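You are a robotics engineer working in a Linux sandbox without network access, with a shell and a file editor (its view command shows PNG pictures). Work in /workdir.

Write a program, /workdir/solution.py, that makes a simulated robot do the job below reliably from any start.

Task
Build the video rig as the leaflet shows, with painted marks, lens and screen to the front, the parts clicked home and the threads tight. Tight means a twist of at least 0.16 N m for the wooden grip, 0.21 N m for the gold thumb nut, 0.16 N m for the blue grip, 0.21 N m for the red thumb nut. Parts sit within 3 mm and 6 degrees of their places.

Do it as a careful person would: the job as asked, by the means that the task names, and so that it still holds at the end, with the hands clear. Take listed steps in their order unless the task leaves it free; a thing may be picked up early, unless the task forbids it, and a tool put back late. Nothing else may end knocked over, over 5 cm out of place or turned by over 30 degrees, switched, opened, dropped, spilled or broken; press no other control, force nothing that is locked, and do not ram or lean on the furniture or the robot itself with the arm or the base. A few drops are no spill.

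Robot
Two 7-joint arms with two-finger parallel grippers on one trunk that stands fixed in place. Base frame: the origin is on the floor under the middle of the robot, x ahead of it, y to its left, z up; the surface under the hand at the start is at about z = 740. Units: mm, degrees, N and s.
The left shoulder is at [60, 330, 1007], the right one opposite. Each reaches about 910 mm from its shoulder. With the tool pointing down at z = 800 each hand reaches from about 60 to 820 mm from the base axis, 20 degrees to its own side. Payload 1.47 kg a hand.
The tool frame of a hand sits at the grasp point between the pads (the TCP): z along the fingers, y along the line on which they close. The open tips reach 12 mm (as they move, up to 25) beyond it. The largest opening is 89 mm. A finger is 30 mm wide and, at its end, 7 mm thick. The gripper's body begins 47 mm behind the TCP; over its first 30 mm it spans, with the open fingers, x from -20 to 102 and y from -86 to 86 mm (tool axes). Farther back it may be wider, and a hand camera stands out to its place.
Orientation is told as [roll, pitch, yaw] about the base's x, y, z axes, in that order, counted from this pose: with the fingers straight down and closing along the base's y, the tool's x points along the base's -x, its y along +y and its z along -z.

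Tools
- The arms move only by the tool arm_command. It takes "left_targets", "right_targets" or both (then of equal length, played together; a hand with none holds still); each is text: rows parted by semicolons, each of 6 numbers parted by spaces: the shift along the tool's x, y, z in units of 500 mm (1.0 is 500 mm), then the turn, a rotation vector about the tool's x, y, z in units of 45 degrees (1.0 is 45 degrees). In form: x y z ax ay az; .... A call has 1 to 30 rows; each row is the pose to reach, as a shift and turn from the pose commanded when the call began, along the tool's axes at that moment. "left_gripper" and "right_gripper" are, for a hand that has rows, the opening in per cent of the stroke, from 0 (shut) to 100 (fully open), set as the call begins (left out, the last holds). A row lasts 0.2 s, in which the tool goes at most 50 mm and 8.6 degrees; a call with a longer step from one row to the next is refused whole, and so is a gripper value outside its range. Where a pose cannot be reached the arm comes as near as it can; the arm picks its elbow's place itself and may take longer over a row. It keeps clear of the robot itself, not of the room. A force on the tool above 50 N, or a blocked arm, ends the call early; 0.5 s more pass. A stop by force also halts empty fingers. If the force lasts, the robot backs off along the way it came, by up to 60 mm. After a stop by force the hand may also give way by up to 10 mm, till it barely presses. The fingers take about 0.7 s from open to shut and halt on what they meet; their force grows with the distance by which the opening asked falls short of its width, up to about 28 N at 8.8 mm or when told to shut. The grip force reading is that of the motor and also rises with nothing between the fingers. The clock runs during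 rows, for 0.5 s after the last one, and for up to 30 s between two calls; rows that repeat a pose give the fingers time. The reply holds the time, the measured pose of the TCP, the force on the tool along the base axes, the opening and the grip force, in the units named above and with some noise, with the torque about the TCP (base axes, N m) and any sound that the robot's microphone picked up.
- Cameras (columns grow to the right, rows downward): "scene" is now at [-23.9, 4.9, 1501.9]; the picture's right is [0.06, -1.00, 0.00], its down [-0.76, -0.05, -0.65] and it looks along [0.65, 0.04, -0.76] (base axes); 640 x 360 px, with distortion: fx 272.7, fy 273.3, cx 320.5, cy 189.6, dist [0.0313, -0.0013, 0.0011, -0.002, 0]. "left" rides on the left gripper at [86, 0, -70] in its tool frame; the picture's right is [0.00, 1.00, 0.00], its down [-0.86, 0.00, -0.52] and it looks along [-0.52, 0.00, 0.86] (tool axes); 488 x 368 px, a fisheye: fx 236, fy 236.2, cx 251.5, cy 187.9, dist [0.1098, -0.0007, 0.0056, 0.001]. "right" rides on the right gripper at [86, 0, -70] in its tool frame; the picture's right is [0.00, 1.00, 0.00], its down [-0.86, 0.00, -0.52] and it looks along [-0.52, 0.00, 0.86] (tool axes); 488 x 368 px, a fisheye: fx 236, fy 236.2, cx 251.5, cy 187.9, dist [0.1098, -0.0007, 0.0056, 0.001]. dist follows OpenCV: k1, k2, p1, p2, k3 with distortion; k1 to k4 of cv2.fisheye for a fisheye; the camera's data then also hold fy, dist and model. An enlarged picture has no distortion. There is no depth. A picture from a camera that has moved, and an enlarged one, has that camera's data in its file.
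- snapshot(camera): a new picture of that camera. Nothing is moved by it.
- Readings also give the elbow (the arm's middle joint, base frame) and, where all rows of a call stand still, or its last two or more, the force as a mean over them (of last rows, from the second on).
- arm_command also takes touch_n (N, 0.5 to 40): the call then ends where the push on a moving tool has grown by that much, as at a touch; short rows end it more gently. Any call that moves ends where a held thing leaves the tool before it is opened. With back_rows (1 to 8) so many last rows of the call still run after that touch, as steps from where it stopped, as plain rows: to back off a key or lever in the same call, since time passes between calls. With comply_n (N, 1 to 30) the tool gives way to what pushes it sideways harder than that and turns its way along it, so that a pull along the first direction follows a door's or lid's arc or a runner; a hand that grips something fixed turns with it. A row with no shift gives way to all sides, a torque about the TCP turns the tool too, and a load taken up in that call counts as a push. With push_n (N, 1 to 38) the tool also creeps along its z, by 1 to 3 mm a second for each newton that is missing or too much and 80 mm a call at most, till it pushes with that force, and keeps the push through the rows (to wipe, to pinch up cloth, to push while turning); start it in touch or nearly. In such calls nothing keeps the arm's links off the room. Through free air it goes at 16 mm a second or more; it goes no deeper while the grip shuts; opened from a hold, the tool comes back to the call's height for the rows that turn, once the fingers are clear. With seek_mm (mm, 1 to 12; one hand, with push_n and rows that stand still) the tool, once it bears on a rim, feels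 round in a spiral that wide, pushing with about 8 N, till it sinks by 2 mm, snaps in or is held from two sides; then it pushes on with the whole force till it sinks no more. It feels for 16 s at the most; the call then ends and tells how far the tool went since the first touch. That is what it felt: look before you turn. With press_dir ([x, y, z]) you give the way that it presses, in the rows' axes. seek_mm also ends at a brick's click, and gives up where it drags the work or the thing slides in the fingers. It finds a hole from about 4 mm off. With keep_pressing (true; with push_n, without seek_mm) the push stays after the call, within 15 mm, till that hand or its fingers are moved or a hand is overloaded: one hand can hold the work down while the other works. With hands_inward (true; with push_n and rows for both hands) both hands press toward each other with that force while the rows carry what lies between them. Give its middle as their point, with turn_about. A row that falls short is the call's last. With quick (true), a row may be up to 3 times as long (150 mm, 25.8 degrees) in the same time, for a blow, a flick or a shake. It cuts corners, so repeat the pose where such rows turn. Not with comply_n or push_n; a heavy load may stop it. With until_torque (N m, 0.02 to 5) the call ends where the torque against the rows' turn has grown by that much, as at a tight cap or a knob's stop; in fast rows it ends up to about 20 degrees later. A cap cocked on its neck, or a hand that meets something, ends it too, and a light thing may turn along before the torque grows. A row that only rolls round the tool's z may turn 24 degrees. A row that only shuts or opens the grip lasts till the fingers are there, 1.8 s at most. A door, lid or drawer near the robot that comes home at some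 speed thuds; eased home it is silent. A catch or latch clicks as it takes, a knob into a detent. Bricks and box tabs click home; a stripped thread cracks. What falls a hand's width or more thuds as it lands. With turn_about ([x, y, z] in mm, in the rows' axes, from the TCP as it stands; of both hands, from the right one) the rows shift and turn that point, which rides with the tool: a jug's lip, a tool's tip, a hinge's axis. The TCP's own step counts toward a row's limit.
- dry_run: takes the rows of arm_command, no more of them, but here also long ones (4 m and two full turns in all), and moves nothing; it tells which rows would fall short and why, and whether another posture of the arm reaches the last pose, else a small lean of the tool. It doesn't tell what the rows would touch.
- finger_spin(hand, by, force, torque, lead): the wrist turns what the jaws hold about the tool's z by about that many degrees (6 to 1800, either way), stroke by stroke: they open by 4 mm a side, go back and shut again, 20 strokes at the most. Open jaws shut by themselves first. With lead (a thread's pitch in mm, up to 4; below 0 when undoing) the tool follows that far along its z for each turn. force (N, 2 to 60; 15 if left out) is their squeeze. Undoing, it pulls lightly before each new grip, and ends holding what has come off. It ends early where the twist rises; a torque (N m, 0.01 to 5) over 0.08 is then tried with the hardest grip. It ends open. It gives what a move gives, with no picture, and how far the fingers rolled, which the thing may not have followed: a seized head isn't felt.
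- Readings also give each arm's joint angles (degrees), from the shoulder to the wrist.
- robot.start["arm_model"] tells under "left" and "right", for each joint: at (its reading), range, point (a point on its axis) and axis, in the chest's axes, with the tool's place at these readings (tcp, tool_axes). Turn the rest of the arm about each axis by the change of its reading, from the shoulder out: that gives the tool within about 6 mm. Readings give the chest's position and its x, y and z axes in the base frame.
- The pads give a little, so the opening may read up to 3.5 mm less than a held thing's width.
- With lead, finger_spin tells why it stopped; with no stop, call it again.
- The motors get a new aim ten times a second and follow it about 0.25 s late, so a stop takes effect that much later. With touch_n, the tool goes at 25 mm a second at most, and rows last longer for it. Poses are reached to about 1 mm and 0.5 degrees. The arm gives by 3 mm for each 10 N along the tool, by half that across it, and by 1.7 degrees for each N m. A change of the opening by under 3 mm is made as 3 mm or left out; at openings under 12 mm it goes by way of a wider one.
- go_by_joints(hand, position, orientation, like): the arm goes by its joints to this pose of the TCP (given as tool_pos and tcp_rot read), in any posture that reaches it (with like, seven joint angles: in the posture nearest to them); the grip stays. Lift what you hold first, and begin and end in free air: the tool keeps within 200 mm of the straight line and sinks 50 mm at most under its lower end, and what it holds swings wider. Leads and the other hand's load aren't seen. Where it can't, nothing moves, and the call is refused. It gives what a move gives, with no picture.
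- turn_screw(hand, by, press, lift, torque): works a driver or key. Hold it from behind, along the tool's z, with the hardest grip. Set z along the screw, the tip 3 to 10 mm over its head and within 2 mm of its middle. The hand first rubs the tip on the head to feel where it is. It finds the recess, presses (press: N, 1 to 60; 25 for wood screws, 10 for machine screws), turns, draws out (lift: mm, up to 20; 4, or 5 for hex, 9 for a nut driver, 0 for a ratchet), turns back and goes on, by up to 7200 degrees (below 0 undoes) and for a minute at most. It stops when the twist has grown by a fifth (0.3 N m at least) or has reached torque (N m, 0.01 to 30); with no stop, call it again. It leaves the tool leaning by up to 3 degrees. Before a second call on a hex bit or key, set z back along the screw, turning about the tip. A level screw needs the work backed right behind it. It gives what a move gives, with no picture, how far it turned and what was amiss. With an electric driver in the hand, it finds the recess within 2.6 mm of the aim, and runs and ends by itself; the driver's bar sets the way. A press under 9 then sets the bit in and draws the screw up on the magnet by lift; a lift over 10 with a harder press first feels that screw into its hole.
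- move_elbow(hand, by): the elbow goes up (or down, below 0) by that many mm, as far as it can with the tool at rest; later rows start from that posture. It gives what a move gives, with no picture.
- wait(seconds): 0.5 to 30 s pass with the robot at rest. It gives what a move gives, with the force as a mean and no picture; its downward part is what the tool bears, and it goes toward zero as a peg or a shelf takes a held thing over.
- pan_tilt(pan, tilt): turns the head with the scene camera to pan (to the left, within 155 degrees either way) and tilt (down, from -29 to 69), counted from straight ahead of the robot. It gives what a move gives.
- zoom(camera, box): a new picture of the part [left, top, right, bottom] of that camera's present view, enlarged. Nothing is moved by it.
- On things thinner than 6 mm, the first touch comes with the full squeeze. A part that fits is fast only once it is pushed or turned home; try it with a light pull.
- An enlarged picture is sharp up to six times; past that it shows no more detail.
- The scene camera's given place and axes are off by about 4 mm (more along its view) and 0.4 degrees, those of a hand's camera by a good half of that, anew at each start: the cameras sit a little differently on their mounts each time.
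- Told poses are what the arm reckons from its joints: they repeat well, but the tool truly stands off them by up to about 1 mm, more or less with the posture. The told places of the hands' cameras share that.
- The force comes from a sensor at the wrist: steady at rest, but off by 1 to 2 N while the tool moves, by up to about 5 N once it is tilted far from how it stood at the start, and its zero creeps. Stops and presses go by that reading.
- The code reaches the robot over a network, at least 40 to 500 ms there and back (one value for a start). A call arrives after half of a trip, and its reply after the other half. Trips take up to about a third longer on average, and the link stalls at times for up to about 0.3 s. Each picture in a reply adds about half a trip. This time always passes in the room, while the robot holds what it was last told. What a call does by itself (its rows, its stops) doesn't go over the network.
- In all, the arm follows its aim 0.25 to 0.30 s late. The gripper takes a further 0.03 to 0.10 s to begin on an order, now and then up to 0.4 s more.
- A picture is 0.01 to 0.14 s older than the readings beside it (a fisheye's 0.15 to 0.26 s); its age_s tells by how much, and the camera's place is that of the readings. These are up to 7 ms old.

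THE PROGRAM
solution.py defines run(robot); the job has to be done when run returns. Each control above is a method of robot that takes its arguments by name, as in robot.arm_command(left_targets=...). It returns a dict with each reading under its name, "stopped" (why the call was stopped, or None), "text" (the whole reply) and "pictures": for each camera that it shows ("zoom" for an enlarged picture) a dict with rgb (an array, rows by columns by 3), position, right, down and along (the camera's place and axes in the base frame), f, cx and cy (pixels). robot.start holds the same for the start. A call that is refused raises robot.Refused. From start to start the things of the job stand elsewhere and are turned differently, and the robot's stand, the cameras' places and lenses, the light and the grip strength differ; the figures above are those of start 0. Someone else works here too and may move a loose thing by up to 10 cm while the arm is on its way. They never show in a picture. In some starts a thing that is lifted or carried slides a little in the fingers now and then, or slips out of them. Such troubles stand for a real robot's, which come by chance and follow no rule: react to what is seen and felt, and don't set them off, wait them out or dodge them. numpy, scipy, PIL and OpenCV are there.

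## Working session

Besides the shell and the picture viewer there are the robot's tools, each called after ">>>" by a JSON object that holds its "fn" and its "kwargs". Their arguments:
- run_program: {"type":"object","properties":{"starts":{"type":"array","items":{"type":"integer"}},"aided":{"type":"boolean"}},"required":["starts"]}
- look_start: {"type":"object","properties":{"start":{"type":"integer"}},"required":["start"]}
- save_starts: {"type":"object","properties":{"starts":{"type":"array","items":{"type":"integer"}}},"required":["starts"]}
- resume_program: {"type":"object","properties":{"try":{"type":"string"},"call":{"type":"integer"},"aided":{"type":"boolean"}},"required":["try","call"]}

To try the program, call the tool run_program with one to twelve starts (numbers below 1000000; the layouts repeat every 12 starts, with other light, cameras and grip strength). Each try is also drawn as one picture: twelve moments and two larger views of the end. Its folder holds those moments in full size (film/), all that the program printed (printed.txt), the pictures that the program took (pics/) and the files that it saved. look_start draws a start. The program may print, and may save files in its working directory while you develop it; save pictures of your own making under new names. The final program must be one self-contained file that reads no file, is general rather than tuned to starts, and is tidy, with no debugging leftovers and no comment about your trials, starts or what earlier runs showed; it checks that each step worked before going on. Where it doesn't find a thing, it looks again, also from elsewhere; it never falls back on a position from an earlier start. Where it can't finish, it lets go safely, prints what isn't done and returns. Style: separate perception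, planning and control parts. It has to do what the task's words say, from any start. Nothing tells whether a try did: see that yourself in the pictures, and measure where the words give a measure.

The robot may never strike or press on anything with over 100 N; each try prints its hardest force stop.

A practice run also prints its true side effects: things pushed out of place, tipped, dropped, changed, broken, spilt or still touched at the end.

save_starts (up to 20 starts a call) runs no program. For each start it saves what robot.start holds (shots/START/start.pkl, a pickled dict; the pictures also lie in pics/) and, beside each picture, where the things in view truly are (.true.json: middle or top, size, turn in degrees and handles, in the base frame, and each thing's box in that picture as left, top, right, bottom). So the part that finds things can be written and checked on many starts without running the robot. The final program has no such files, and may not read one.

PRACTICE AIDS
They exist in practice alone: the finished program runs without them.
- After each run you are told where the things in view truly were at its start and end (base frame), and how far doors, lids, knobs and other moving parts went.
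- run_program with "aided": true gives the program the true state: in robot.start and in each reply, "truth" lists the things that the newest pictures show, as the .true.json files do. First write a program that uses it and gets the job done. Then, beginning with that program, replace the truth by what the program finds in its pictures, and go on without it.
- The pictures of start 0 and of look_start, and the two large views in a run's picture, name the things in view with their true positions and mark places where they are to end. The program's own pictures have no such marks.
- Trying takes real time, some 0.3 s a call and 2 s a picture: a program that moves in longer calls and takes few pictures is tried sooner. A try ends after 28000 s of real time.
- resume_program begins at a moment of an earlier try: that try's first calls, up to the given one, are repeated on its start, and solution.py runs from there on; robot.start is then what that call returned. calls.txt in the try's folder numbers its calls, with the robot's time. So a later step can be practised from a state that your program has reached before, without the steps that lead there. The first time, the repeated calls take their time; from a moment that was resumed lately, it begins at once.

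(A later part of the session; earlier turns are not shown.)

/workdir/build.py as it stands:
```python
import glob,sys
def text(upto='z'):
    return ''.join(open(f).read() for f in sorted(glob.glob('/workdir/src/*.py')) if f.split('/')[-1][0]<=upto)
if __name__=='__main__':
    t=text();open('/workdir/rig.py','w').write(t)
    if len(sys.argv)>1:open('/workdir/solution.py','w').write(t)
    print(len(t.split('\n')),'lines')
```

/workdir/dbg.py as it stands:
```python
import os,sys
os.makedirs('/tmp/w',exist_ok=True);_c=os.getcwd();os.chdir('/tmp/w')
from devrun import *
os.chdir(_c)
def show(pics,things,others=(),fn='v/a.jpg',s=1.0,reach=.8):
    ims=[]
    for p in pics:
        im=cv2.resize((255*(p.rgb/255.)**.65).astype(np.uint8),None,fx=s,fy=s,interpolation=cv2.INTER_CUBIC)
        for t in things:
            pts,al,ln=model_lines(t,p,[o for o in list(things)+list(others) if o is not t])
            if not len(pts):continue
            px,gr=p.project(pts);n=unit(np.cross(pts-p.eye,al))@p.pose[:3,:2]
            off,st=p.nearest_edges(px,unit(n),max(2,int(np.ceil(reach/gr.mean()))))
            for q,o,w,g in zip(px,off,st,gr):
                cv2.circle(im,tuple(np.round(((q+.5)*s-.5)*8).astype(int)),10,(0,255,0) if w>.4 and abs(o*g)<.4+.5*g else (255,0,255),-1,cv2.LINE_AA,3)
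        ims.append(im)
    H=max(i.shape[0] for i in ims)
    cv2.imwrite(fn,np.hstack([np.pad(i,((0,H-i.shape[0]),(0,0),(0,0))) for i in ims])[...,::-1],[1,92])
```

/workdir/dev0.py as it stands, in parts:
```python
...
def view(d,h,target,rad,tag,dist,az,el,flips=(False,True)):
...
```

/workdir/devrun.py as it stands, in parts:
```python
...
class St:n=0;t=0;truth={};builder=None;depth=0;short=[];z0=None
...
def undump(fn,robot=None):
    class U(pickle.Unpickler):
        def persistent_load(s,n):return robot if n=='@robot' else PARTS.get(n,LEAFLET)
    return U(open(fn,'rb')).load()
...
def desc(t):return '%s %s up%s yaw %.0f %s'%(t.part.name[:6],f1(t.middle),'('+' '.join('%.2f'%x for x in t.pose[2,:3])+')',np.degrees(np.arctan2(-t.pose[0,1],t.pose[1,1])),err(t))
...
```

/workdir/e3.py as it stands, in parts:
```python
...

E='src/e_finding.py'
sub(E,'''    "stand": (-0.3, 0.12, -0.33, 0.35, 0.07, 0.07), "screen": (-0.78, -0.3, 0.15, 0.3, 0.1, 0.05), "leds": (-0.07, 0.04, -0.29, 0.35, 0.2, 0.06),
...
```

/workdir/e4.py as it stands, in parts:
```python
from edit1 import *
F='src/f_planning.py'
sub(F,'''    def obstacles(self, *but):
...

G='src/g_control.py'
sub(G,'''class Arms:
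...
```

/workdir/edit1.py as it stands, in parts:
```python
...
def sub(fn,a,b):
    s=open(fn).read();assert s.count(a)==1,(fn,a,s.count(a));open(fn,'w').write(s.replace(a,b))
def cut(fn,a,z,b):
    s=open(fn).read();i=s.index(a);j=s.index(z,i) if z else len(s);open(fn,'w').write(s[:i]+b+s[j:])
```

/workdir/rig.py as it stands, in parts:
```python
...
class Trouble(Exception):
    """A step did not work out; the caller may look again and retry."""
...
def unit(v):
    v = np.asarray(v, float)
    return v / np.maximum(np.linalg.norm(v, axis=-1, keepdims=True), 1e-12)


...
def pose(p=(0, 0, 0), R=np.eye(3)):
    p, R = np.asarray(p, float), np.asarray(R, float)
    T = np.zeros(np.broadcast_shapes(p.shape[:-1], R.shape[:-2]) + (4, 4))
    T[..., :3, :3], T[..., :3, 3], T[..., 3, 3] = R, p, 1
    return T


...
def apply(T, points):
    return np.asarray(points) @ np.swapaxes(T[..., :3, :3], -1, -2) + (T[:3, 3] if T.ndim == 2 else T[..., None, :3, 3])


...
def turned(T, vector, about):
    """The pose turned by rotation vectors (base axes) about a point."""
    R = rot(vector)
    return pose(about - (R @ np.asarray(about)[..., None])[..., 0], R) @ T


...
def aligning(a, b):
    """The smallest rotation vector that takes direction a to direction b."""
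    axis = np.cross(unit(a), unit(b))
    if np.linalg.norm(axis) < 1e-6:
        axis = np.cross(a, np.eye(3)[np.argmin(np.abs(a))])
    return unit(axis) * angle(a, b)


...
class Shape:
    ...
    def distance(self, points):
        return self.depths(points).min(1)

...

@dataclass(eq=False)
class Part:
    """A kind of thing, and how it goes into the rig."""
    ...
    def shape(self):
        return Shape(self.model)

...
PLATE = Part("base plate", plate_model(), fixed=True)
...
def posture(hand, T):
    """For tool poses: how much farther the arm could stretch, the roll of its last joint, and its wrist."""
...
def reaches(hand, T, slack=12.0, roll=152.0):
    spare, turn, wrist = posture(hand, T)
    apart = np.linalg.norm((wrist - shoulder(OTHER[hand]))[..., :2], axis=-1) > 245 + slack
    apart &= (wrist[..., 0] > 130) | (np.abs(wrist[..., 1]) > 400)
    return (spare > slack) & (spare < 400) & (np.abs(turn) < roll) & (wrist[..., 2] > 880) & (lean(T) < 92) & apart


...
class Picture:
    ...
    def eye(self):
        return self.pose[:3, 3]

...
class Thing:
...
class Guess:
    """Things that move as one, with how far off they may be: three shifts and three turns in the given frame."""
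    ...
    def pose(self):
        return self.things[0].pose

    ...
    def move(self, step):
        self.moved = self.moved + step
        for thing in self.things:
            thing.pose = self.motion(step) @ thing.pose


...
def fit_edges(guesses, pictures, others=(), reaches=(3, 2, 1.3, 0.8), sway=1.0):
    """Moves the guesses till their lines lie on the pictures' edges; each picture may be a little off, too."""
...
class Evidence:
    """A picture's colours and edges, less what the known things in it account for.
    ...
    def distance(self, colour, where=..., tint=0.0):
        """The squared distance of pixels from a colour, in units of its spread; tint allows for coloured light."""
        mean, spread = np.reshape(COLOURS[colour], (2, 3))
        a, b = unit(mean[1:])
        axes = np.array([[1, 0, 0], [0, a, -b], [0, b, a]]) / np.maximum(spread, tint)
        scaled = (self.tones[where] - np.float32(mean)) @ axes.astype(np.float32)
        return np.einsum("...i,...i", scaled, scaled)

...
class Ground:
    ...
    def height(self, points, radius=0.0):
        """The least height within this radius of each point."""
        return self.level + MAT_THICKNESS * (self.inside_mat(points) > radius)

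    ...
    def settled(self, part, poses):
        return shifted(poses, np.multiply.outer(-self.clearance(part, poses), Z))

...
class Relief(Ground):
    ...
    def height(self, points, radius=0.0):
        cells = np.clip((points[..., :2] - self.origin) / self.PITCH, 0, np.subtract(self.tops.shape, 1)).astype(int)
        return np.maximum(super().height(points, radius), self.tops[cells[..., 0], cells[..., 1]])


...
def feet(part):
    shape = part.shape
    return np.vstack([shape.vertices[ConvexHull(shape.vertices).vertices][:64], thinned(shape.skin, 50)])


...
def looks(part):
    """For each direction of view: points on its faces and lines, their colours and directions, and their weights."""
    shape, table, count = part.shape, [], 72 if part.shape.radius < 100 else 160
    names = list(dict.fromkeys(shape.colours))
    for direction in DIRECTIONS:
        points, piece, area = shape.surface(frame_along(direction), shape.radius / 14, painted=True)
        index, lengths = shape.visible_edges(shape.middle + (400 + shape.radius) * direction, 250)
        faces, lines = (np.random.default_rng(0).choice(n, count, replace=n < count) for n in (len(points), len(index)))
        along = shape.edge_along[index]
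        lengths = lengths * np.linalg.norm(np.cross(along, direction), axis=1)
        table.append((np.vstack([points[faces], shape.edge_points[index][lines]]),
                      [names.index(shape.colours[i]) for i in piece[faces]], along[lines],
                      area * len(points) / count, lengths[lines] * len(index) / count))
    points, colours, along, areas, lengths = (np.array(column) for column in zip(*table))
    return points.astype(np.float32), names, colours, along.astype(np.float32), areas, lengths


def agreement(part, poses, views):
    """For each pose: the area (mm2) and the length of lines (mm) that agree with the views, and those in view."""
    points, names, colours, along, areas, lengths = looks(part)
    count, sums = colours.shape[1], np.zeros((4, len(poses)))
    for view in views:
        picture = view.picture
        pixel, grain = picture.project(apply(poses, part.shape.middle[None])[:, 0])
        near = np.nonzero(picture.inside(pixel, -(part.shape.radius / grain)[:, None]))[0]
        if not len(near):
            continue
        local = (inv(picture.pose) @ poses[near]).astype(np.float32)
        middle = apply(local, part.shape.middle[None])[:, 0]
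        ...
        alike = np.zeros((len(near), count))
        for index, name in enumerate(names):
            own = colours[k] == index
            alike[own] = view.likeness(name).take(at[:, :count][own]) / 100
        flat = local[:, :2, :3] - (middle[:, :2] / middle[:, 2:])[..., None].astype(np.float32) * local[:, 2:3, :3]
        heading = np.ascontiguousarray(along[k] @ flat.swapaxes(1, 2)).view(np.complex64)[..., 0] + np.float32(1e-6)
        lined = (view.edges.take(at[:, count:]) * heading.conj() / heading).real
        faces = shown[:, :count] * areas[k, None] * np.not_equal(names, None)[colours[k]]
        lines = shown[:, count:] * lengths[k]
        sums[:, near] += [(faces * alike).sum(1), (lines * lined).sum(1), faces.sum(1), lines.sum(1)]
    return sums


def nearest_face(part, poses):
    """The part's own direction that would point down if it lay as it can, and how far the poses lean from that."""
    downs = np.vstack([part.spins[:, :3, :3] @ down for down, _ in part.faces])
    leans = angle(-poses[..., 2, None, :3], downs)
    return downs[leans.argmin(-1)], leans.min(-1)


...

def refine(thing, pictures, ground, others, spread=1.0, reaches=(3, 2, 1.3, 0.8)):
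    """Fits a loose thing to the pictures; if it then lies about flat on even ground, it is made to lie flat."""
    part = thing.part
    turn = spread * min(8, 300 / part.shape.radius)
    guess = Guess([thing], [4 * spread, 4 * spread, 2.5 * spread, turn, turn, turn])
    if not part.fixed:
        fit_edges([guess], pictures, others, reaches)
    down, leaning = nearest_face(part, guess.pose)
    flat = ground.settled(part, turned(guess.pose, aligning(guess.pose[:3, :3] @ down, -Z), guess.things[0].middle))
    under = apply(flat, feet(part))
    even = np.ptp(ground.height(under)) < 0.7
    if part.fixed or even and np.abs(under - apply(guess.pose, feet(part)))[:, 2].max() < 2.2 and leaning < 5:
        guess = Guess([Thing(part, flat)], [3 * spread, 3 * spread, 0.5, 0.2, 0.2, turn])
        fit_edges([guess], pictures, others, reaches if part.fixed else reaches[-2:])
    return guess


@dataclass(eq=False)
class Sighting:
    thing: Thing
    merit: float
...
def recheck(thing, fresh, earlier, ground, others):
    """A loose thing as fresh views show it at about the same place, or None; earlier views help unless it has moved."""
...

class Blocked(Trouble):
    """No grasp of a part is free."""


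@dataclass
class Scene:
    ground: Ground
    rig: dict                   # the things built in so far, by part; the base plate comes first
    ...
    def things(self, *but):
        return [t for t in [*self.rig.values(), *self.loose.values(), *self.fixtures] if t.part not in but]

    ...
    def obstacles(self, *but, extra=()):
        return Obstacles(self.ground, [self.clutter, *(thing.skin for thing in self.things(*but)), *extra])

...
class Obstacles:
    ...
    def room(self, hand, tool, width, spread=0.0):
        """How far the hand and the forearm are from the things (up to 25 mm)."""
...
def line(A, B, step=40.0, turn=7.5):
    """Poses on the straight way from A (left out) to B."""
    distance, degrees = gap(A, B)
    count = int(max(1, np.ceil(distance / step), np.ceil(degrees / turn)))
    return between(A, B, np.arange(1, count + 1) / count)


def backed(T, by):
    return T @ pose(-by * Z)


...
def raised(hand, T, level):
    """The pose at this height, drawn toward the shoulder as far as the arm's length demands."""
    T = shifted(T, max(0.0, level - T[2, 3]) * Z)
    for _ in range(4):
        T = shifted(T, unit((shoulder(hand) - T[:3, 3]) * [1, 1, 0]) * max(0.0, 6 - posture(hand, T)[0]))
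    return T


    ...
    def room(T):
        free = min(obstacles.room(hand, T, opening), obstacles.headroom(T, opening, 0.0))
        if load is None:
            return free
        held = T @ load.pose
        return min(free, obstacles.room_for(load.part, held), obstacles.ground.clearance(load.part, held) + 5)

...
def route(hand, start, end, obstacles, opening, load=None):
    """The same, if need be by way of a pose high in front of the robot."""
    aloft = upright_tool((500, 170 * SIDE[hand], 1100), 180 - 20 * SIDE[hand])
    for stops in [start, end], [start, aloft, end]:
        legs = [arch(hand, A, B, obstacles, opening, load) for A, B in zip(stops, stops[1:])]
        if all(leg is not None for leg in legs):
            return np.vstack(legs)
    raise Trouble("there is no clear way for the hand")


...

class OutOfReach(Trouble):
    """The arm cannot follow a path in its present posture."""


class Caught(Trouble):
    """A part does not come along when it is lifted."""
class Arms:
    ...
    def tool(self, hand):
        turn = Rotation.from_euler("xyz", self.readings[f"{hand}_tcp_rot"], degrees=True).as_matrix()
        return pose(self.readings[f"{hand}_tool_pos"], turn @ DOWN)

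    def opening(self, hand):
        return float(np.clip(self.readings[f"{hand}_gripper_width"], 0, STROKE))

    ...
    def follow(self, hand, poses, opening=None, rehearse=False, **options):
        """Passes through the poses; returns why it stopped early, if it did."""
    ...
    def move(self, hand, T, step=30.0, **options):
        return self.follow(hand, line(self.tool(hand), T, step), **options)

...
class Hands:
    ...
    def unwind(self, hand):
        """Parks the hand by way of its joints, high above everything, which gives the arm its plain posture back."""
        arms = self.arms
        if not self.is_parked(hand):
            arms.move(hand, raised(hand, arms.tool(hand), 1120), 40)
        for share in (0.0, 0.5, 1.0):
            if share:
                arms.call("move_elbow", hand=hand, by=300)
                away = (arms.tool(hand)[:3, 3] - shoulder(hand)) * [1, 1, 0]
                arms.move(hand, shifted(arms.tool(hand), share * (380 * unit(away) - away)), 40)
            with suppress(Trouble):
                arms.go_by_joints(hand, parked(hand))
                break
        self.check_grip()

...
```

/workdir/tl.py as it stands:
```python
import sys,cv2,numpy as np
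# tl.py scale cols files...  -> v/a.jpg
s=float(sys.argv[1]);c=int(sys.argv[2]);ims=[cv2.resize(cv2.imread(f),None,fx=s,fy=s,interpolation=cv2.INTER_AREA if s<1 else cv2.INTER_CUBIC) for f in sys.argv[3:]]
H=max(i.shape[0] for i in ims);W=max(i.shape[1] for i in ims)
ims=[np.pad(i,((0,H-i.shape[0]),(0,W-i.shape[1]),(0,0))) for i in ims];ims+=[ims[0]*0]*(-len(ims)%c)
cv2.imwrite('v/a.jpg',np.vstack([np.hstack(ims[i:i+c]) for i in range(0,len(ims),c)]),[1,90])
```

```bash
cd /workdir && awk '$1>=398 && $1<=470' runs/028_start26/log.txt | cut -c1-170; echo; awk '$1>=455 && $1<=482' runs/028_start24/log.txt | cut -c1-170;  sed -n 1,66p src/c_robot.py
```

```text
398  recheck memory (543.2 281.5 762.8) up(0.18 0.05 0.98) yaw 5 err(3.2 1.5 -1.2) moved(4.8) v4/3
398  facing (0.9 0.9) 2
398 PLAN memory card left x 2.1 lean 11/0 final cost 2.2 centre (0.0 0.0 28.6)
400    l r14 gripper=14.7 (526.5 275.0 855.1) (-10.7 -2.8 95.1) F (-0.2 0.3 -0.1)  w 12.2
402  recheck memory (542.0 280.2 763.9) up(0.18 0.07 0.98) yaw 1 err(2.0 0.2 -0.1) moved(2.1) v6/4
402  facing (0.9 0.3) 2
403    l r1  (528.0 275.6 834.0) (-10.8 -4.6 91.3) F (0.0 0.5 0.2)  w 12.2
404    l r8 touch_n=4 (536.6 276.8 798.4) (-10.3 -4.1 91.2) F (0.0 0.3 0.0)  w 12.2
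405    l r1  (535.8 278.0 796.5) (-10.8 -4.1 91.3) F (-0.1 0.5 -0.1)  w 12.2
406    l r1 gripper=0.0 (534.8 277.9 796.3) (-10.5 -4.1 91.1) F (-2.5 0.6 0.5)  w 3.1
407    l r4 touch_n=5.0 (534.8 277.8 797.9) (-10.2 -4.1 90.9) F (-3.8 0.3 1.7)  w 2.8 touch2
408    l r1 touch_n=6 (535.1 277.3 796.4) (-10.7 -4.7 91.1) F (-6.0 0.9 2.2)  w 3.1
409    l r1 gripper=14.0 (534.9 277.3 796.5) (-10.3 -4.7 90.8) F (0.2 0.5 0.2)  w 11.9
409 TROUBLE in take : it is caught on something
410    l r4  (528.1 273.7 839.9) (-11.3 -4.7 91.4) F (0.0 0.5 -0.3)  w 11.9
410 PLAN memory card left x 2.1 lean 12/0 final cost 2.1 centre (0.0 0.0 28.6)
412    l r21 gripper=14.7 (524.2 272.8 854.0) (9.3 7.4 -104.5) F (0.3 0.4 0.0)  w 11.9
414    l r3  (524.3 272.6 855.2) (10.8 4.7 -89.1) F (0.2 0.3 -0.1)  w 11.9
416  recheck memory (539.6 279.8 764.3) up(0.09 -0.03 -1.00) yaw -178 err(0.6 -0.2 0.3) moved(1.6) v2/0
416  facing (0.6 0.4) 2
417    l r1  (533.2 276.9 835.8) (4.7 1.9 -87.9) F (0.0 0.3 -0.2)  w 11.9
418    l r8 touch_n=4 (536.7 278.8 798.3) (5.1 1.9 -87.9) F (-0.2 0.2 -0.3)  w 11.9
419    l r1 gripper=0.0 (537.1 278.9 798.5) (5.3 2.0 -88.3) F (2.6 0.4 0.0)  w 2.4
420    l r4 touch_n=5.0 (536.9 278.8 800.6) (5.1 2.0 -88.7) F (-0.4 0.3 2.7)  w 2.4 touch2
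421    l r1 touch_n=6 (537.5 278.6 799.5) (5.2 2.1 -87.8) F (-1.0 2.0 5.4)  w 2.8
422    l r1 gripper=14.0 (537.4 278.6 799.2) (5.2 2.1 -88.0) F (-0.1 0.1 0.0)  w 11.9
422 TROUBLE in take : it is caught on something
423    l r4  (533.0 276.1 841.8) (5.2 1.6 -87.5) F (0.0 0.1 0.0)  w 11.9
423 PLAN memory card right x 2.1 lean 18/15 final cost 3.0 centre (0.0 -3.8 29.5)
425    l r13  (299.7 620.0 1060.9) (-0.2 0.0 -129.9) F (0.2 0.3 -0.1)  w 11.9
427    r r25 gripper=14.7 (534.2 251.0 856.9) (5.4 17.1 -86.5) F (-0.7 0.2 -0.2)  w 12.9
429  recheck memory (541.0 279.0 766.3) up(0.17 0.04 0.99) yaw 2 err(1.0 -1.0 2.3) moved(1.2) v2/0
429  facing (0.6 0.6) 2
430    r r1  (529.2 257.9 835.6) (9.9 16.6 -86.0) F (-0.5 0.5 -0.2)  w 12.9
431    r r8 touch_n=4 (536.4 267.0 802.4) (10.3 16.9 -85.8) F (-0.4 0.7 0.0)  w 12.9
432    r r1  (534.6 269.2 799.3) (9.8 17.0 -86.0) F (-0.5 0.8 0.2)  w 12.9
433    r r1 gripper=0.0 (535.4 268.8 799.8) (9.8 17.0 -86.2) F (0.3 1.0 0.1)  w 2.8
434    r r4 touch_n=5.0 (534.9 269.0 801.2) (9.7 17.0 -86.2) F (-1.1 -0.5 1.4)  w 2.8 touch2
435    r r1 touch_n=6 (535.0 269.0 801.0) (9.7 16.8 -86.0) F (-0.3 2.0 2.5)  w 2.8
436    r r1 gripper=14.0 (535.8 267.9 798.2) (10.0 16.7 -85.5) F (-0.4 0.4 -0.3)  w 11.9
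436 TROUBLE in take : it is caught on something
437    r r4  (528.5 254.3 841.2) (10.1 16.7 -85.5) F (-0.1 0.3 -0.2)  w 11.9
437 PLAN memory card left x 2.1 lean 9/0 final cost 2.2 centre (0.0 -2.2 28.6)
439    r r25  (299.6 -619.5 1062.4) (0.0 0.2 129.9) F (-0.2 0.1 0.1)  w 11.9
441    l r20 gripper=14.7 (524.6 267.8 859.0) (-9.1 -2.0 91.6) F (0.0 0.3 0.4)  w 11.9
443  recheck memory (538.4 278.9 767.3) up(0.07 0.06 1.00) yaw 0 err(-0.6 -1.1 3.3) moved(1.9) v2/0
443  facing (0.6 0.5) 2
444    l r1  (534.4 265.6 839.2) (-4.4 -3.2 90.2) F (0.4 0.1 0.2)  w 11.9
445    l r8 touch_n=4 (535.6 269.6 800.9) (-3.9 -3.7 90.3) F (-0.2 0.4 0.1)  w 11.9
446    l r1  (535.4 268.6 799.7) (-3.9 -3.7 90.3) F (0.0 -0.1 0.0)  w 11.9
447    l r1 gripper=0.0 (536.7 268.6 799.8) (-4.5 -3.7 90.3) F (1.8 0.4 -0.2)  w 2.4
448    l r4 touch_n=5.0 (536.4 268.8 801.2) (-4.5 -3.7 90.3) F (0.3 0.6 2.0)  w 2.4 touch2
449    l r1 touch_n=6 (536.9 268.7 800.6) (-4.0 -3.8 90.5) F (2.6 0.3 2.0)  w 2.4
450    l r1 gripper=14.0 (535.6 268.7 799.3) (-3.9 -3.8 90.5) F (0.0 0.3 -0.1)  w 11.9
450 TROUBLE in take : it is caught on something
451    l r3  (532.0 265.5 844.1) (-4.0 -3.8 90.4) F (0.0 0.1 0.0)  w 11.9
451 PLAN memory card right x 2.1 lean 19/15 final cost 3.3 centre (0.0 3.8 29.5)
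453    l r20  (300.1 619.6 1060.3) (-0.2 0.0 -129.7) F (0.2 0.0 0.0)  w 11.9
455    r r25 gripper=14.7 (533.0 248.1 858.9) (-4.4 -18.5 91.6) F (-0.6 0.2 -0.1)  w 11.9
457  recheck memory (538.6 278.3 765.0) up(0.00 -0.00 1.00) yaw 0 err(-0.4 -1.7 1.0) moved(3.3) v2/0
457  facing (0.7 -0.4) 2
458    r r1  (540.2 259.1 839.6) (-0.3 -15.3 90.3) F (0.2 0.2 0.7)  w 11.9
459    r r9 touch_n=4 (536.8 268.4 797.1) (0.5 -15.1 90.2) F (-0.3 0.3 -0.1)  w 11.9
460    r r1  (538.9 269.4 800.1) (-0.1 -14.7 90.3) F (-0.3 0.2 -0.3)  w 11.9
461    r r1 gripper=0.0 (538.7 269.4 799.7) (-0.1 -14.6 90.3) F (0.0 0.4 -0.2)  w 2.4
462    r r5 touch_n=5.0 (536.7 266.3 827.8) (-0.1 -14.6 90.3) F (-0.5 0.6 -0.4)  w 2.4
464    r r16  (640.3 -17.3 922.2) (-0.3 -14.8 90.3) F (0.1 0.4 -0.1)  w 2.4
466  inhand sup 1.00 seen 100 d (-1.0 -0.6 -0.2) (0.8 -0.9 -0.3) doubt (0.7 0.3 0.7 0.6 1.2 0.7) err(-1.0 -0.4 1.0)
466  facing (0.0 0.4) 0
466  rig True (595.3 32.0 749.2) 0.1 err(-0.7 0.0 1.7)
466  pair seat-nominal (-0.2 0.3 0.8) (0.3 -0.1 -0.1) held-seat (-2.8 -0.8 50.8) (1.1 -1.0 0.3)
467    r r4  (643.9 -15.7 900.0) (0.8 -13.8 89.5) F (-0.2 0.3 -0.2)  w 2.4
469  inhand sup 0.98 seen 86 d (0.4 0.1 -0.4) (-0.0 0.6 -0.0) doubt (0.7 0.3 0.7 0.6 1.3 0.7) err(0.1 -0.2 1.3)
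469  facing (0.0 -0.4) 0
469  rig True (595.3 31.8 749.2) 0.1 err(-0.7 -0.2 1.7)
469  pair seat-nominal (0.0 0.2 0.8) (-0.1 -0.2 -0.4) held-seat (-0.4 0.0 28.3) (-0.0 0.1 0.2)
469  insert rise 0 tool at seat (644.1 -15.7 871.7)
470    r r1  @(-0.1 0.1 24.1) (0.8 -13.9 89.5) F (-0.7 0.2 -0.1)  w 2.4

455    l r7 touch_n=3 @(-0.4 0.6 68.3) (0.4 -2.7 -1.2) F (0.6 -0.2 -0.2)  w 67.6 touch5
456    l r8 push_n=4 @(-1.0 0.0 66.3) (0.3 -3.0 -1.3) F (-0.5 -0.5 2.7) T0.02 0.03 -0.06 w 67.6
457    l r6 push_n=1 @(-1.1 0.0 66.3) (0.4 -2.9 -1.3) F (0.7 -1.2 1.2) T0.06 0.05 -0.05 w 67.6
458    l r1 touch_n=7.5 @(-1.3 0.5 68.9) (0.4 -2.7 -1.1) F (0.6 -0.1 -0.9)  w 67.6
459    l r1  @(-1.4 -0.4 75.1) (-0.1 -2.7 -1.2) F (0.4 -0.1 -0.6)  w 67.6
460    l r9 touch_n=3 @(-0.8 0.3 66.0) (-0.2 -2.8 -0.8) F (0.3 -0.3 0.1)  w 67.6 touch9
461    l r8 push_n=4 @(-1.6 -0.1 63.2) (-0.3 -3.1 -1.1) F (1.9 -1.8 1.9) T-0.02 -0.02 -0.10 w 67.6
462    l r6 push_n=1 @(-2.1 -0.2 62.8) (-0.1 -2.8 -1.0) F (0.5 -0.7 0.4) T0.03 0.10 -0.03 w 67.6
463    l r21 touch_n=4 @(-1.5 0.2 61.6) (-0.1 -2.8 -0.9) F (0.6 0.0 -0.9)  w 67.6 touch3
464    l r6 push_n=5 @(-2.0 -0.6 57.2) (-0.1 -3.6 -0.7) F (-0.7 -0.8 3.0) T0.09 -0.07 -0.02 w 67.6
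465    l r6 push_n=2.1 @(-2.5 -0.4 57.1) (-0.3 -3.2 -0.8) F (0.5 -2.1 1.8) T0.01 0.00 -0.07 w 67.6
466    l r6 push_n=1 @(-2.5 -0.4 57.3) (-0.2 -3.1 -0.7) F (0.6 -0.9 0.1) T0.05 0.05 -0.03 w 67.6
467    l r20 touch_n=4 @(-2.2 -0.6 56.2) (-0.1 -3.0 -0.7) F (0.6 0.0 -0.5)  w 67.6 touch3
468    l r6 push_n=5 @(-2.6 -1.3 55.2) (-0.1 -4.0 -0.3) F (-1.3 0.0 4.2) T0.04 -0.09 0.02 w 67.6
469    l r6 push_n=2.1 @(-2.8 -1.0 55.2) (-0.1 -3.9 -0.4) F (-0.3 -1.2 3.1) T-0.02 -0.09 -0.05 w 67.6
470    l r6 push_n=1 @(-2.8 -0.5 55.9) (-0.1 -3.3 -0.8) F (0.2 -0.7 0.1) T0.00 0.06 -0.04 w 67.6
471    l r19 touch_n=4 @(-2.6 -0.6 55.8) (-0.1 -3.3 -0.8) F (0.3 -0.1 0.7)  w 67.6 touch2
472    l r6 push_n=5 @(-3.3 -1.1 55.0) (-0.4 -4.2 -0.6) F (0.5 -0.4 2.7) T0.00 -0.09 0.00 w 67.6
473    l r6 push_n=2.1 @(-3.3 -0.9 55.2) (-0.4 -4.0 -0.7) F (0.4 -1.1 1.6) T-0.05 0.01 -0.05 w 67.6
474    l r6 push_n=1 @(-3.6 -1.0 55.4) (-0.3 -3.8 -0.7) F (-0.3 -0.3 0.5) T-0.03 0.05 -0.04 w 67.6
475    l r19 touch_n=4 @(-2.9 -1.0 55.4) (-0.2 -3.8 -0.6) F (0.4 0.6 1.0)  w 67.6 touch2
476    l r6 push_n=5 @(-4.1 -1.8 54.3) (-0.6 -4.3 -0.6) F (0.4 0.3 3.7) T-0.11 -0.07 -0.01 w 67.6
477    l r6 push_n=2.1 @(-4.7 -1.2 54.5) (-0.5 -4.1 -0.8) F (-0.8 -0.1 2.8) T-0.16 -0.08 -0.08 w 67.6
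478    l r6 push_n=1 @(-5.0 -1.1 54.8) (-0.2 -3.8 -0.7) F (0.4 -0.5 0.3) T-0.04 0.06 -0.06 w 67.6
478 TROUBLE in insert : it jams on its way in
479    l r5 touch_n=7.5 (483.6 29.5 904.7) (-0.2 -3.8 -0.6) F (0.8 0.1 -0.5)  w 67.6
481    l r17  (399.5 296.0 811.2) (0.4 -8.5 58.9) F (0.7 0.2 -0.9)  w 67.6


# ======================================================================================================
# The robot's build
# ======================================================================================================

DOWN = np.diag([-1.0, 1.0, -1.0])       # the tool's axes at roll, pitch and yaw 0
SIDE = {"left": 1, "right": -1}
OTHER = {"left": "right", "right": "left"}
STROKE = 89.0
ARM_LENGTH, HAND_LENGTH, WRIST_OFFSET = 648.8, 247.0, 76.0
HAND_CAMERA = pose((86, 0, -70), np.array([[0, 1, 0], [-0.8555, 0, -0.5178], [-0.5178, 0, 0.8555]]).T)


def shoulder(hand):
    return np.array([60.0, 330.0 * SIDE[hand], 1007.0])


def upright_tool(position, yaw):
    """The tool pointing straight down."""
    return pose(position, rot(np.multiply.outer(yaw, Z)) @ DOWN)


def lean(T):
    return angle(T[..., :3, 2], -Z)


def posture(hand, T):
    """For tool poses: how much farther the arm could stretch, the roll of its last joint, and its wrist."""
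    away = np.einsum("...ji,...j", T[..., :3, :3], T[..., :3, 3] - shoulder(hand))
    radial = np.hypot(away[..., 0], away[..., 1])
    slack = ARM_LENGTH - np.hypot(away[..., 2] - HAND_LENGTH, radial - WRIST_OFFSET)
    local = -WRIST_OFFSET * unit(away * [1, 1, 0]) - HAND_LENGTH * Z
    wrist = T[..., :3, 3] + np.einsum("...ij,...j", T[..., :3, :3], local)
    return slack, np.degrees(np.arctan2(away[..., 1], away[..., 0])), wrist


def reaches(hand, T, slack=12.0, roll=152.0):
    spare, turn, wrist = posture(hand, T)
    apart = np.linalg.norm((wrist - shoulder(OTHER[hand]))[..., :2], axis=-1) > 245 + slack
    apart &= (wrist[..., 0] > 130) | (np.abs(wrist[..., 1]) > 400)
    return (spare > slack) & (spare < 400) & (np.abs(turn) < roll) & (wrist[..., 2] > 880) & (lean(T) < 92) & apart


def fingertip(opening):
    """How far the fingertips reach beyond the tool's origin."""
    return 25.3 - 55 * (1 - np.sqrt(1 - ((np.minimum(opening, STROKE) / 2 - 9) / 55) ** 2))


def finger_boxes(opening):
    """The fingers and the palm as boxes (low and high corner) in the half y > 0 of the tool's frame."""
    tip, half, knee = fingertip(opening), opening / 2, 51 + 0.42 * opening
    return np.array([[(-15, half, tip - 40), (15, half + 6.5, tip)],
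                     [(-7.5, half, tip - 40), (7.5, half + 12.5, tip - 8.5)],
                     [(-14, half + 1.5, tip - 60), (14, half + 16, tip - 38)],
                     [(-14, -1, -62), (14, half + 2, tip - 58)],
                     [(-8, half + 12, -90), (8, (half + 16 + knee) / 2, tip - 48)],
                     [(-8, half + 12, -90), (8, knee, -32 - 0.3 * opening)],
                     [(-22, -1, -150), (22, 52, -45)]])


def hand_boxes(opening):
    """The whole hand with its camera and flange."""
    return np.vstack([finger_boxes(opening),
                      [[(-37, -1, -150), (37, 52, -75)], [(-57, -1, -118), (-30, 22, -80)], [(70, -1, -100), (112, 15, -60)],
                       [(30, -1, -122), (86, 15, -85)], [(-42, -1, -290), (42, 42, -150)]]])
```

```bash
cd /workdir && ls runs/028_start26/ov | grep -E "^0(39|4[0-5])" | tr '\n' ' '; python3 tl.py 0.8 1 runs/028_start26/ov/0398_look.jpg runs/028_start26/ov/0402_look.jpg runs/028_start26/ov/0416_look.jpg; grep "found memory" runs/028*/log.txt; awk '$1>=385 && $1<=398' runs/028_start26/log.txt | cut -c1-170;
```

```text
0394_pair.jpg 0398_look.jpg 0402_look.jpg 0416_look.jpg 0429_look.jpg 0443_look.jpg 0457_look.jpg runs/028_start24/log.txt:59   found memory (540.7 279.7 765.6) up(0.00 0.00 1.00) yaw -0 err(0.7 -0.3 1.6)
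runs/028_start25/log.txt:59   found memory (539.8 279.3 764.4) up(0.00 0.00 1.00) yaw 1 err(-0.2 -0.7 0.4)
runs/028_start26/log.txt:59   found memory (539.8 278.9 765.0) up(0.00 0.00 1.00) yaw 1 err(-0.2 -1.1 1.0)
runs/028_start27/log.txt:59   found memory (540.4 330.1 764.1) up(0.00 -0.00 1.00) yaw -0 err(0.4 0.1 0.1)
385    l r8 push_n=10 @(-0.3 -0.0 2.0) (-0.2 -1.0 179.8) F (-0.3 0.9 10.2) T-0.01 0.06 0.00 w 20.6
386    l r8 push_n=15 @(-0.5 0.1 1.9) (-0.1 -0.7 179.7) F (-0.5 0.9 14.7) T-0.02 0.03 -0.01 w 20.6
387    l r8 push_n=20 @(-1.2 0.7 0.8) (0.0 -0.4 179.7) F (-0.2 0.5 20.2) T0.01 0.10 0.00 w 20.6 heard: snap
388    l r6 push_n=8.4 @(-1.5 0.8 0.9) (0.1 -0.3 179.7) F (2.9 -1.1 9.2) T0.05 0.01 0.00 w 20.6
389    l r6 push_n=3.5 @(-1.1 0.7 0.9) (0.0 -0.5 179.7) F (0.8 -0.1 4.0) T0.00 -0.02 0.01 w 20.6
390    l r6 push_n=1 @(-0.9 0.6 0.9) (0.0 -0.7 179.7) F (0.6 0.0 2.0) T-0.04 -0.13 0.00 w 20.6
390  inserted True clicks 5 height 0.9
391    l r1 gripper=29.9 (639.6 32.5 893.6) (0.0 -0.7 179.7) F (0.4 0.2 -0.3)  w 27.3
392    l r4  (640.1 32.2 939.1) (0.0 -0.7 179.7) F (0.2 0.0 -0.3)  w 27.3
394  rig True (594.4 31.6 749.2) 0.1 err(-1.6 -0.4 1.7)
394  atseat bubble level sup 0.98 col 0.98 err(-0.4 -0.2 1.1) [856.0, 878.0]
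394  pair seat-nominal (0.6 0.0 0.3) (-0.1 0.1 -0.4) held-seat (-0.8 0.3 0.5) (0.8 -1.7 0.5)
394  INSPECT bubble level fast True (0.8 0.5 2.0)
394 CHECKPOINT 05 t 756 cpu 198
394 ===== memory card
396    l r26 gripper=100.0 (495.8 263.1 872.2) (0.1 -35.6 20.1) F (0.2 0.2 0.3)  w 88.9
398  recheck memory (543.2 281.5 762.8) up(0.18 0.05 0.98) yaw 5 err(3.2 1.5 -1.2) moved(4.8) v4/3
398  facing (0.9 0.9) 2
398 PLAN memory card left x 2.1 lean 11/0 final cost 2.2 centre (0.0 0.0 28.6)
```

View /workdir/v/a.jpg

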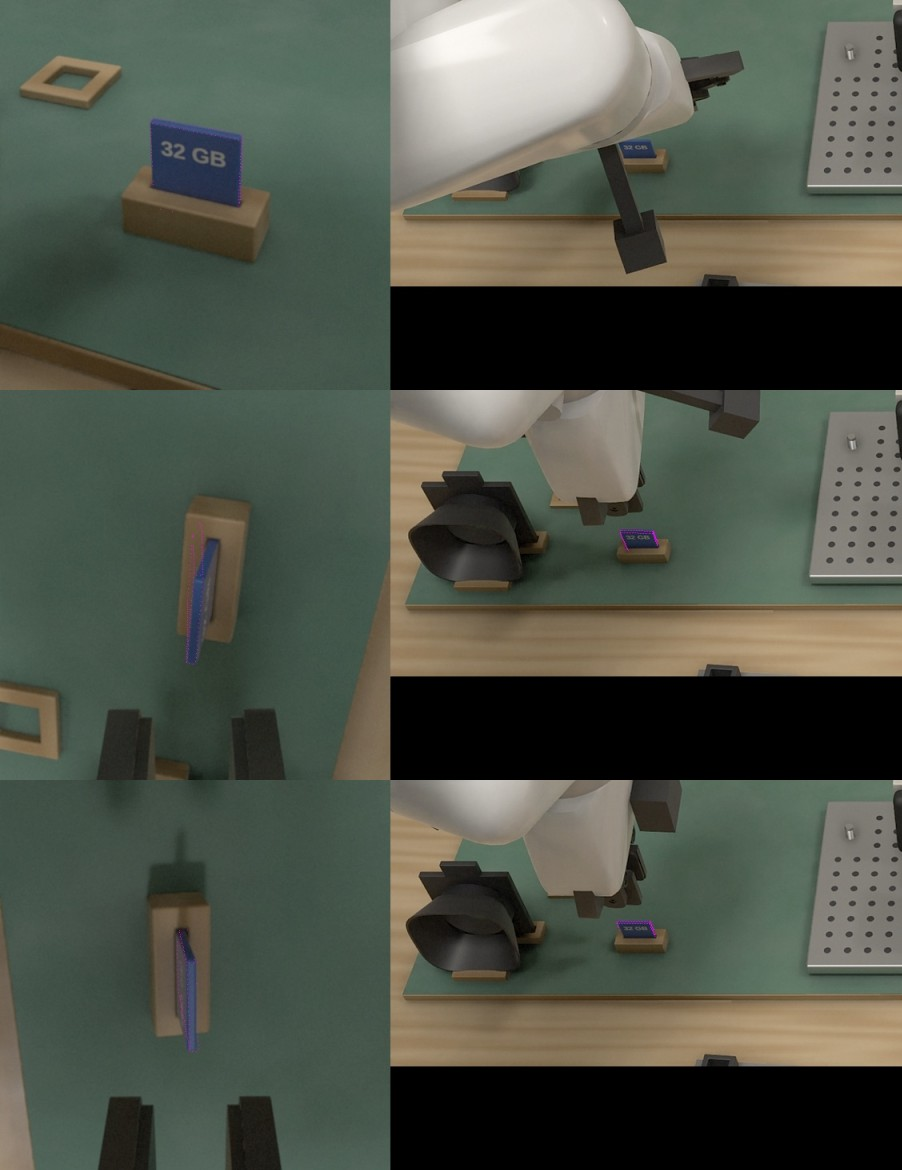

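```bash
cd /workdir && cp rig.py /tmp/rig_old.py && cat > /tmp/e.py <<'EOF'
from edit1 import *
e='src/e_finding.py'
cut(e,'''def refine(thing, pictures''','''@dataclass(eq=False)
class Sighting''','''def refine(thing, pictures, ground, others, spread=1.0, reaches=(3, 2, 1.3, 0.8)):
    """Fits a loose thing to the pictures; if lying flat on even ground fits about as well, it is made to lie flat."""
    part = thing.part
    turn = spread * min(8, 300 / part.shape.radius)
    free = Guess([thing], [4 * spread, 4 * spread, 2.5 * spread, turn, turn, turn])
    if not part.fixed:
        fit_edges([free], pictures, others, reaches)
    down, leaning = nearest_face(part, free.pose)
    level = ground.settled(part, turned(free.pose, aligning(free.pose[:3, :3] @ down, -Z), free.things[0].middle))
    under = apply(level, feet(part))
    drop = np.abs(under - apply(free.pose, feet(part)))[:, 2].max()
    if not part.fixed and (np.ptp(ground.height(under)) > 0.7 or drop > 5 or leaning > 15):
        return free
    nearly_flat = not part.fixed and drop < 2.2 and leaning < 5
    flat = Guess([Thing(part, level)], [3 * spread, 3 * spread, 0.5, 0.2, 0.2, turn])
    fit_edges([flat], pictures, others, reaches[-2:] if nearly_flat else reaches)
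    return flat if part.fixed or nearly_flat or flat.support > free.support - 0.04 else free


''')
sub(e,'''    """For each direction of view: points on its faces and lines, their colours and directions, and their weights."""''',
'''    """For each direction of view: points on its faces and lines, their colours, normals and directions, and their weights."""''')
sub(e,'''        table.append((np.vstack([points[faces], shape.edge_points[index][lines]]),
                      [names.index(shape.colours[i]) for i in piece[faces]], along[lines],
                      area * len(points) / count, lengths[lines] * len(index) / count))
    points, colours, along, areas, lengths = (np.array(column) for column in zip(*table))
    return points.astype(np.float32), names, colours, along.astype(np.float32), areas, lengths
''','''        normals = unit(np.transpose([shape.distance(points[faces] + a) - shape.distance(points[faces] - a) for a in 0.1 * np.eye(3)]))
        table.append((np.vstack([points[faces], shape.edge_points[index][lines]]),
                      [names.index(shape.colours[i]) for i in piece[faces]], normals, along[lines],
                      area * len(points) / count, lengths[lines] * len(index) / count))
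    points, colours, normals, along, areas, lengths = (np.array(column) for column in zip(*table))
    return points.astype(np.float32), names, colours, normals, along.astype(np.float32), areas, lengths
''')
sub(e,'''    """For each pose: the area (mm2) and the length of lines (mm) that agree with the views, and those in view."""
    points, names, colours, along, areas, lengths = looks(part)''','''    """For each pose: the area (mm2) and the length of lines (mm) that agree with the views, and those in view.
    Steep faces of steel mirror the ground, so they do not count."""
    points, names, colours, normals, along, areas, lengths = looks(part)''')
sub(e,'''        lines = shown[:, count:] * lengths[k]
''','''        if "steel" in names:
            faces *= (colours[k] != names.index("steel")) | (np.abs(np.einsum("nij,nj->ni", normals[k], poses[near, 2, :3])) > 0.5)
        lines = shown[:, count:] * lengths[k]
''')
f='src/f_planning.py'
sub(f,'''class Blocked(Trouble):
    """No grasp of a part is free."""
''','''class Blocked(Trouble):
    """No grasp of a part is free."""


class OutOfReach(Trouble):
    """The arm cannot get somewhere from its present posture."""
''')
sub(f,'''    raise Trouble("there is no clear way for the hand")
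''','''    raise OutOfReach("there is no clear way for the hand")


def way_up(hand, start, obstacles, opening):
    """The clearest way to a pose high above everything: back along the fingers as far as need be, then up."""
    rated = []
    for by in (0, 30, 60, 100):
        turning = backed(start, by)
        way = np.array([*line(start, turning, 20), *line(turning, raised(hand, turning, 1120), 30)])
        rated.append((min(10, *(obstacles.room(hand, T, opening) for T in way[1:] if len(way) > 1)) - by / 50, way))
    return max(rated, key=lambda pair: pair[0])[1]
''')
g='src/g_control.py'
sub(g,'''class OutOfReach(Trouble):
    """The arm cannot follow a path in its present posture."""


''','')
sub(g,'''            arms.move(hand, raised(hand, arms.tool(hand), 1120), 40)
''','''            arms.follow(hand, way_up(hand, arms.tool(hand), self.scene.obstacles(), arms.opening(hand)))
''')
EOF
PYTHONPATH=. python3 /tmp/e.py && grep -n "looks(part)" src/*.py && grep -n "steel" src/b_parts.py; sed -n 1,60p src/a_common.py | grep -n "def unit" -A4
```

```text
src/e_finding.py:184:def looks(part):
src/e_finding.py:205:    points, names, colours, normals, along, areas, lengths = looks(part)
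src/e_finding.py:257:    colours, uses = np.unique(looks(part)[2], return_counts=True)
src/e_finding.py:258:    names = [looks(part)[1][c] for c in colours[uses > 0.15 * uses.sum()]]
24:    pieces = box(span(168), span(238), (0, 12), "steel")
96:    pieces = box(span(28), span(360), (0, 9.6), "steel")
37:def unit(v):
38-    v = np.asarray(v, float)
39-    return v / np.maximum(np.linalg.norm(v, axis=-1, keepdims=True), 1e-12)
40-
41-
```

```bash
cd /workdir && sed -i 's/for T in way\[1:\] if len(way) > 1))/for T in way[1:]))/' src/f_planning.py && python3 build.py && cat > q2.py <<'EOF'
# regression of recheck: prints error against truth
from dbg import *
import glob
for fn in sys.argv[1:]:
  for f in sorted(glob.glob('runs/'+fn+'*look*')):
    o=undump(f);thing,pics,ground,others=o[:4];t0=time.time()
    if o[-1]:St.truth={o[-1]['name']:o[-1]}
    mk=lambda ps:[Evidence(p,ground,[t for t in others if t.part is not PLATE]) for p in ps]
    r=rig.recheck(thing,mk(pics),mk(o[4]),ground,others)
    print(f[9:-9],r and desc(r),'%.0fs'%(time.time()-t0),flush=True)
EOF
python3 q2.py 028_start25/k/064 028_start25/k/067 028_start25/k/07 028_start25/k/08 028_start25/k/09 028_start26/k/039 028_start26/k/04 2>&1 | cut -c1-120
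```

```text
3275 lines
start25/k/0641 top ba (440.6 -135.6 753.3) up(-1.00 -0.00 -0.00) yaw 180 err(0.6 0.4 -0.7) 3s
start25/k/0670 top ba (440.5 -136.5 752.9) up(-1.00 -0.01 -0.00) yaw -180 err(0.5 -0.5 -1.0) 6s
start25/k/0674 top ba (440.8 -135.8 753.4) up(-1.00 -0.00 -0.00) yaw 180 err(0.8 0.2 -0.6) 7s
start25/k/0713 top ba (440.3 -136.1 753.0) up(-1.00 -0.00 0.00) yaw 180 err(0.4 -0.1 -1.0) 6s
start25/k/0744 top ba (440.1 -137.0 752.8) up(-1.00 -0.00 0.00) yaw 180 err(0.1 -1.0 -1.2) 5s
start25/k/0773 top ba (439.9 -135.6 751.2) up(-1.00 -0.00 0.01) yaw 180 err(-0.1 0.4 -2.9) 6s
start25/k/0806 top ba (440.0 -136.3 753.1) up(-1.00 -0.00 0.00) yaw 180 err(-0.0 -0.4 -0.9) 5s
start25/k/0831 top ba (440.4 -136.4 753.1) up(-1.00 -0.00 -0.01) yaw 180 err(0.4 -0.4 -0.8) 7s
start25/k/0835 top ba (439.8 -136.2 754.0) up(-1.00 -0.01 -0.00) yaw 180 err(-0.2 -0.2 0.0) 9s
start25/k/0851 top ba (394.8 -361.0 752.8) up(-1.00 0.00 -0.00) yaw 30 err(-3.2 -4.2 -1.2) 2s
start25/k/0881 top ba (395.8 -361.0 753.5) up(-1.00 0.01 -0.00) yaw 30 err(-2.2 -4.3 -0.5) 7s
start25/k/0885 top ba (395.2 -360.7 753.1) up(-1.00 -0.00 -0.01) yaw 30 err(-2.8 -3.9 -0.9) 7s
start25/k/0912 top ba (395.6 -360.0 753.1) up(-1.00 0.00 0.00) yaw 30 err(-2.4 -3.2 -0.9) 8s
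start25/k/0943 top ba (395.4 -359.9 753.3) up(-1.00 -0.00 -0.00) yaw 30 err(-2.5 -3.1 -0.7) 6s
start25/k/0970 top ba (395.8 -360.7 753.1) up(-1.00 -0.00 -0.01) yaw 30 err(-2.2 -3.9 -0.9) 6s
start25/k/0974 top ba (394.7 -361.0 753.6) up(-1.00 0.00 0.00) yaw 30 err(-3.3 -4.2 -0.4) 4s
start25/k/0997 top ba (395.8 -360.2 752.8) up(-1.00 -0.00 0.00) yaw 30 err(-2.2 -3.4 -1.2) 6s
start26/k/0398 memory (543.2 281.5 762.8) up(0.18 0.05 0.98) yaw 5 err(3.2 1.5 -1.2) 2s
start26/k/0402 memory (538.9 278.8 765.1) up(0.00 0.00 1.00) yaw -0 err(-1.1 -1.2 1.1) 3s
start26/k/0416 memory (539.5 279.2 764.7) up(-0.00 -0.00 1.00) yaw -1 err(0.5 -0.8 0.7) 1s
start26/k/0429 memory (540.2 279.0 764.9) up(0.00 -0.00 1.00) yaw 1 err(0.2 -1.0 0.9) 1s
start26/k/0443 memory (537.7 278.3 765.1) up(-0.00 -0.00 1.00) yaw 0 err(-1.3 -1.7 1.1) 1s
start26/k/0457 memory (538.6 278.3 765.0) up(0.00 -0.00 1.00) yaw 0 err(-0.4 -1.7 1.0) 1s
start26/k/0486 purple (779.3 269.8 794.7) up(0.00 -0.00 1.00) yaw -180 err(-0.7 -0.2 0.6) 3s
```

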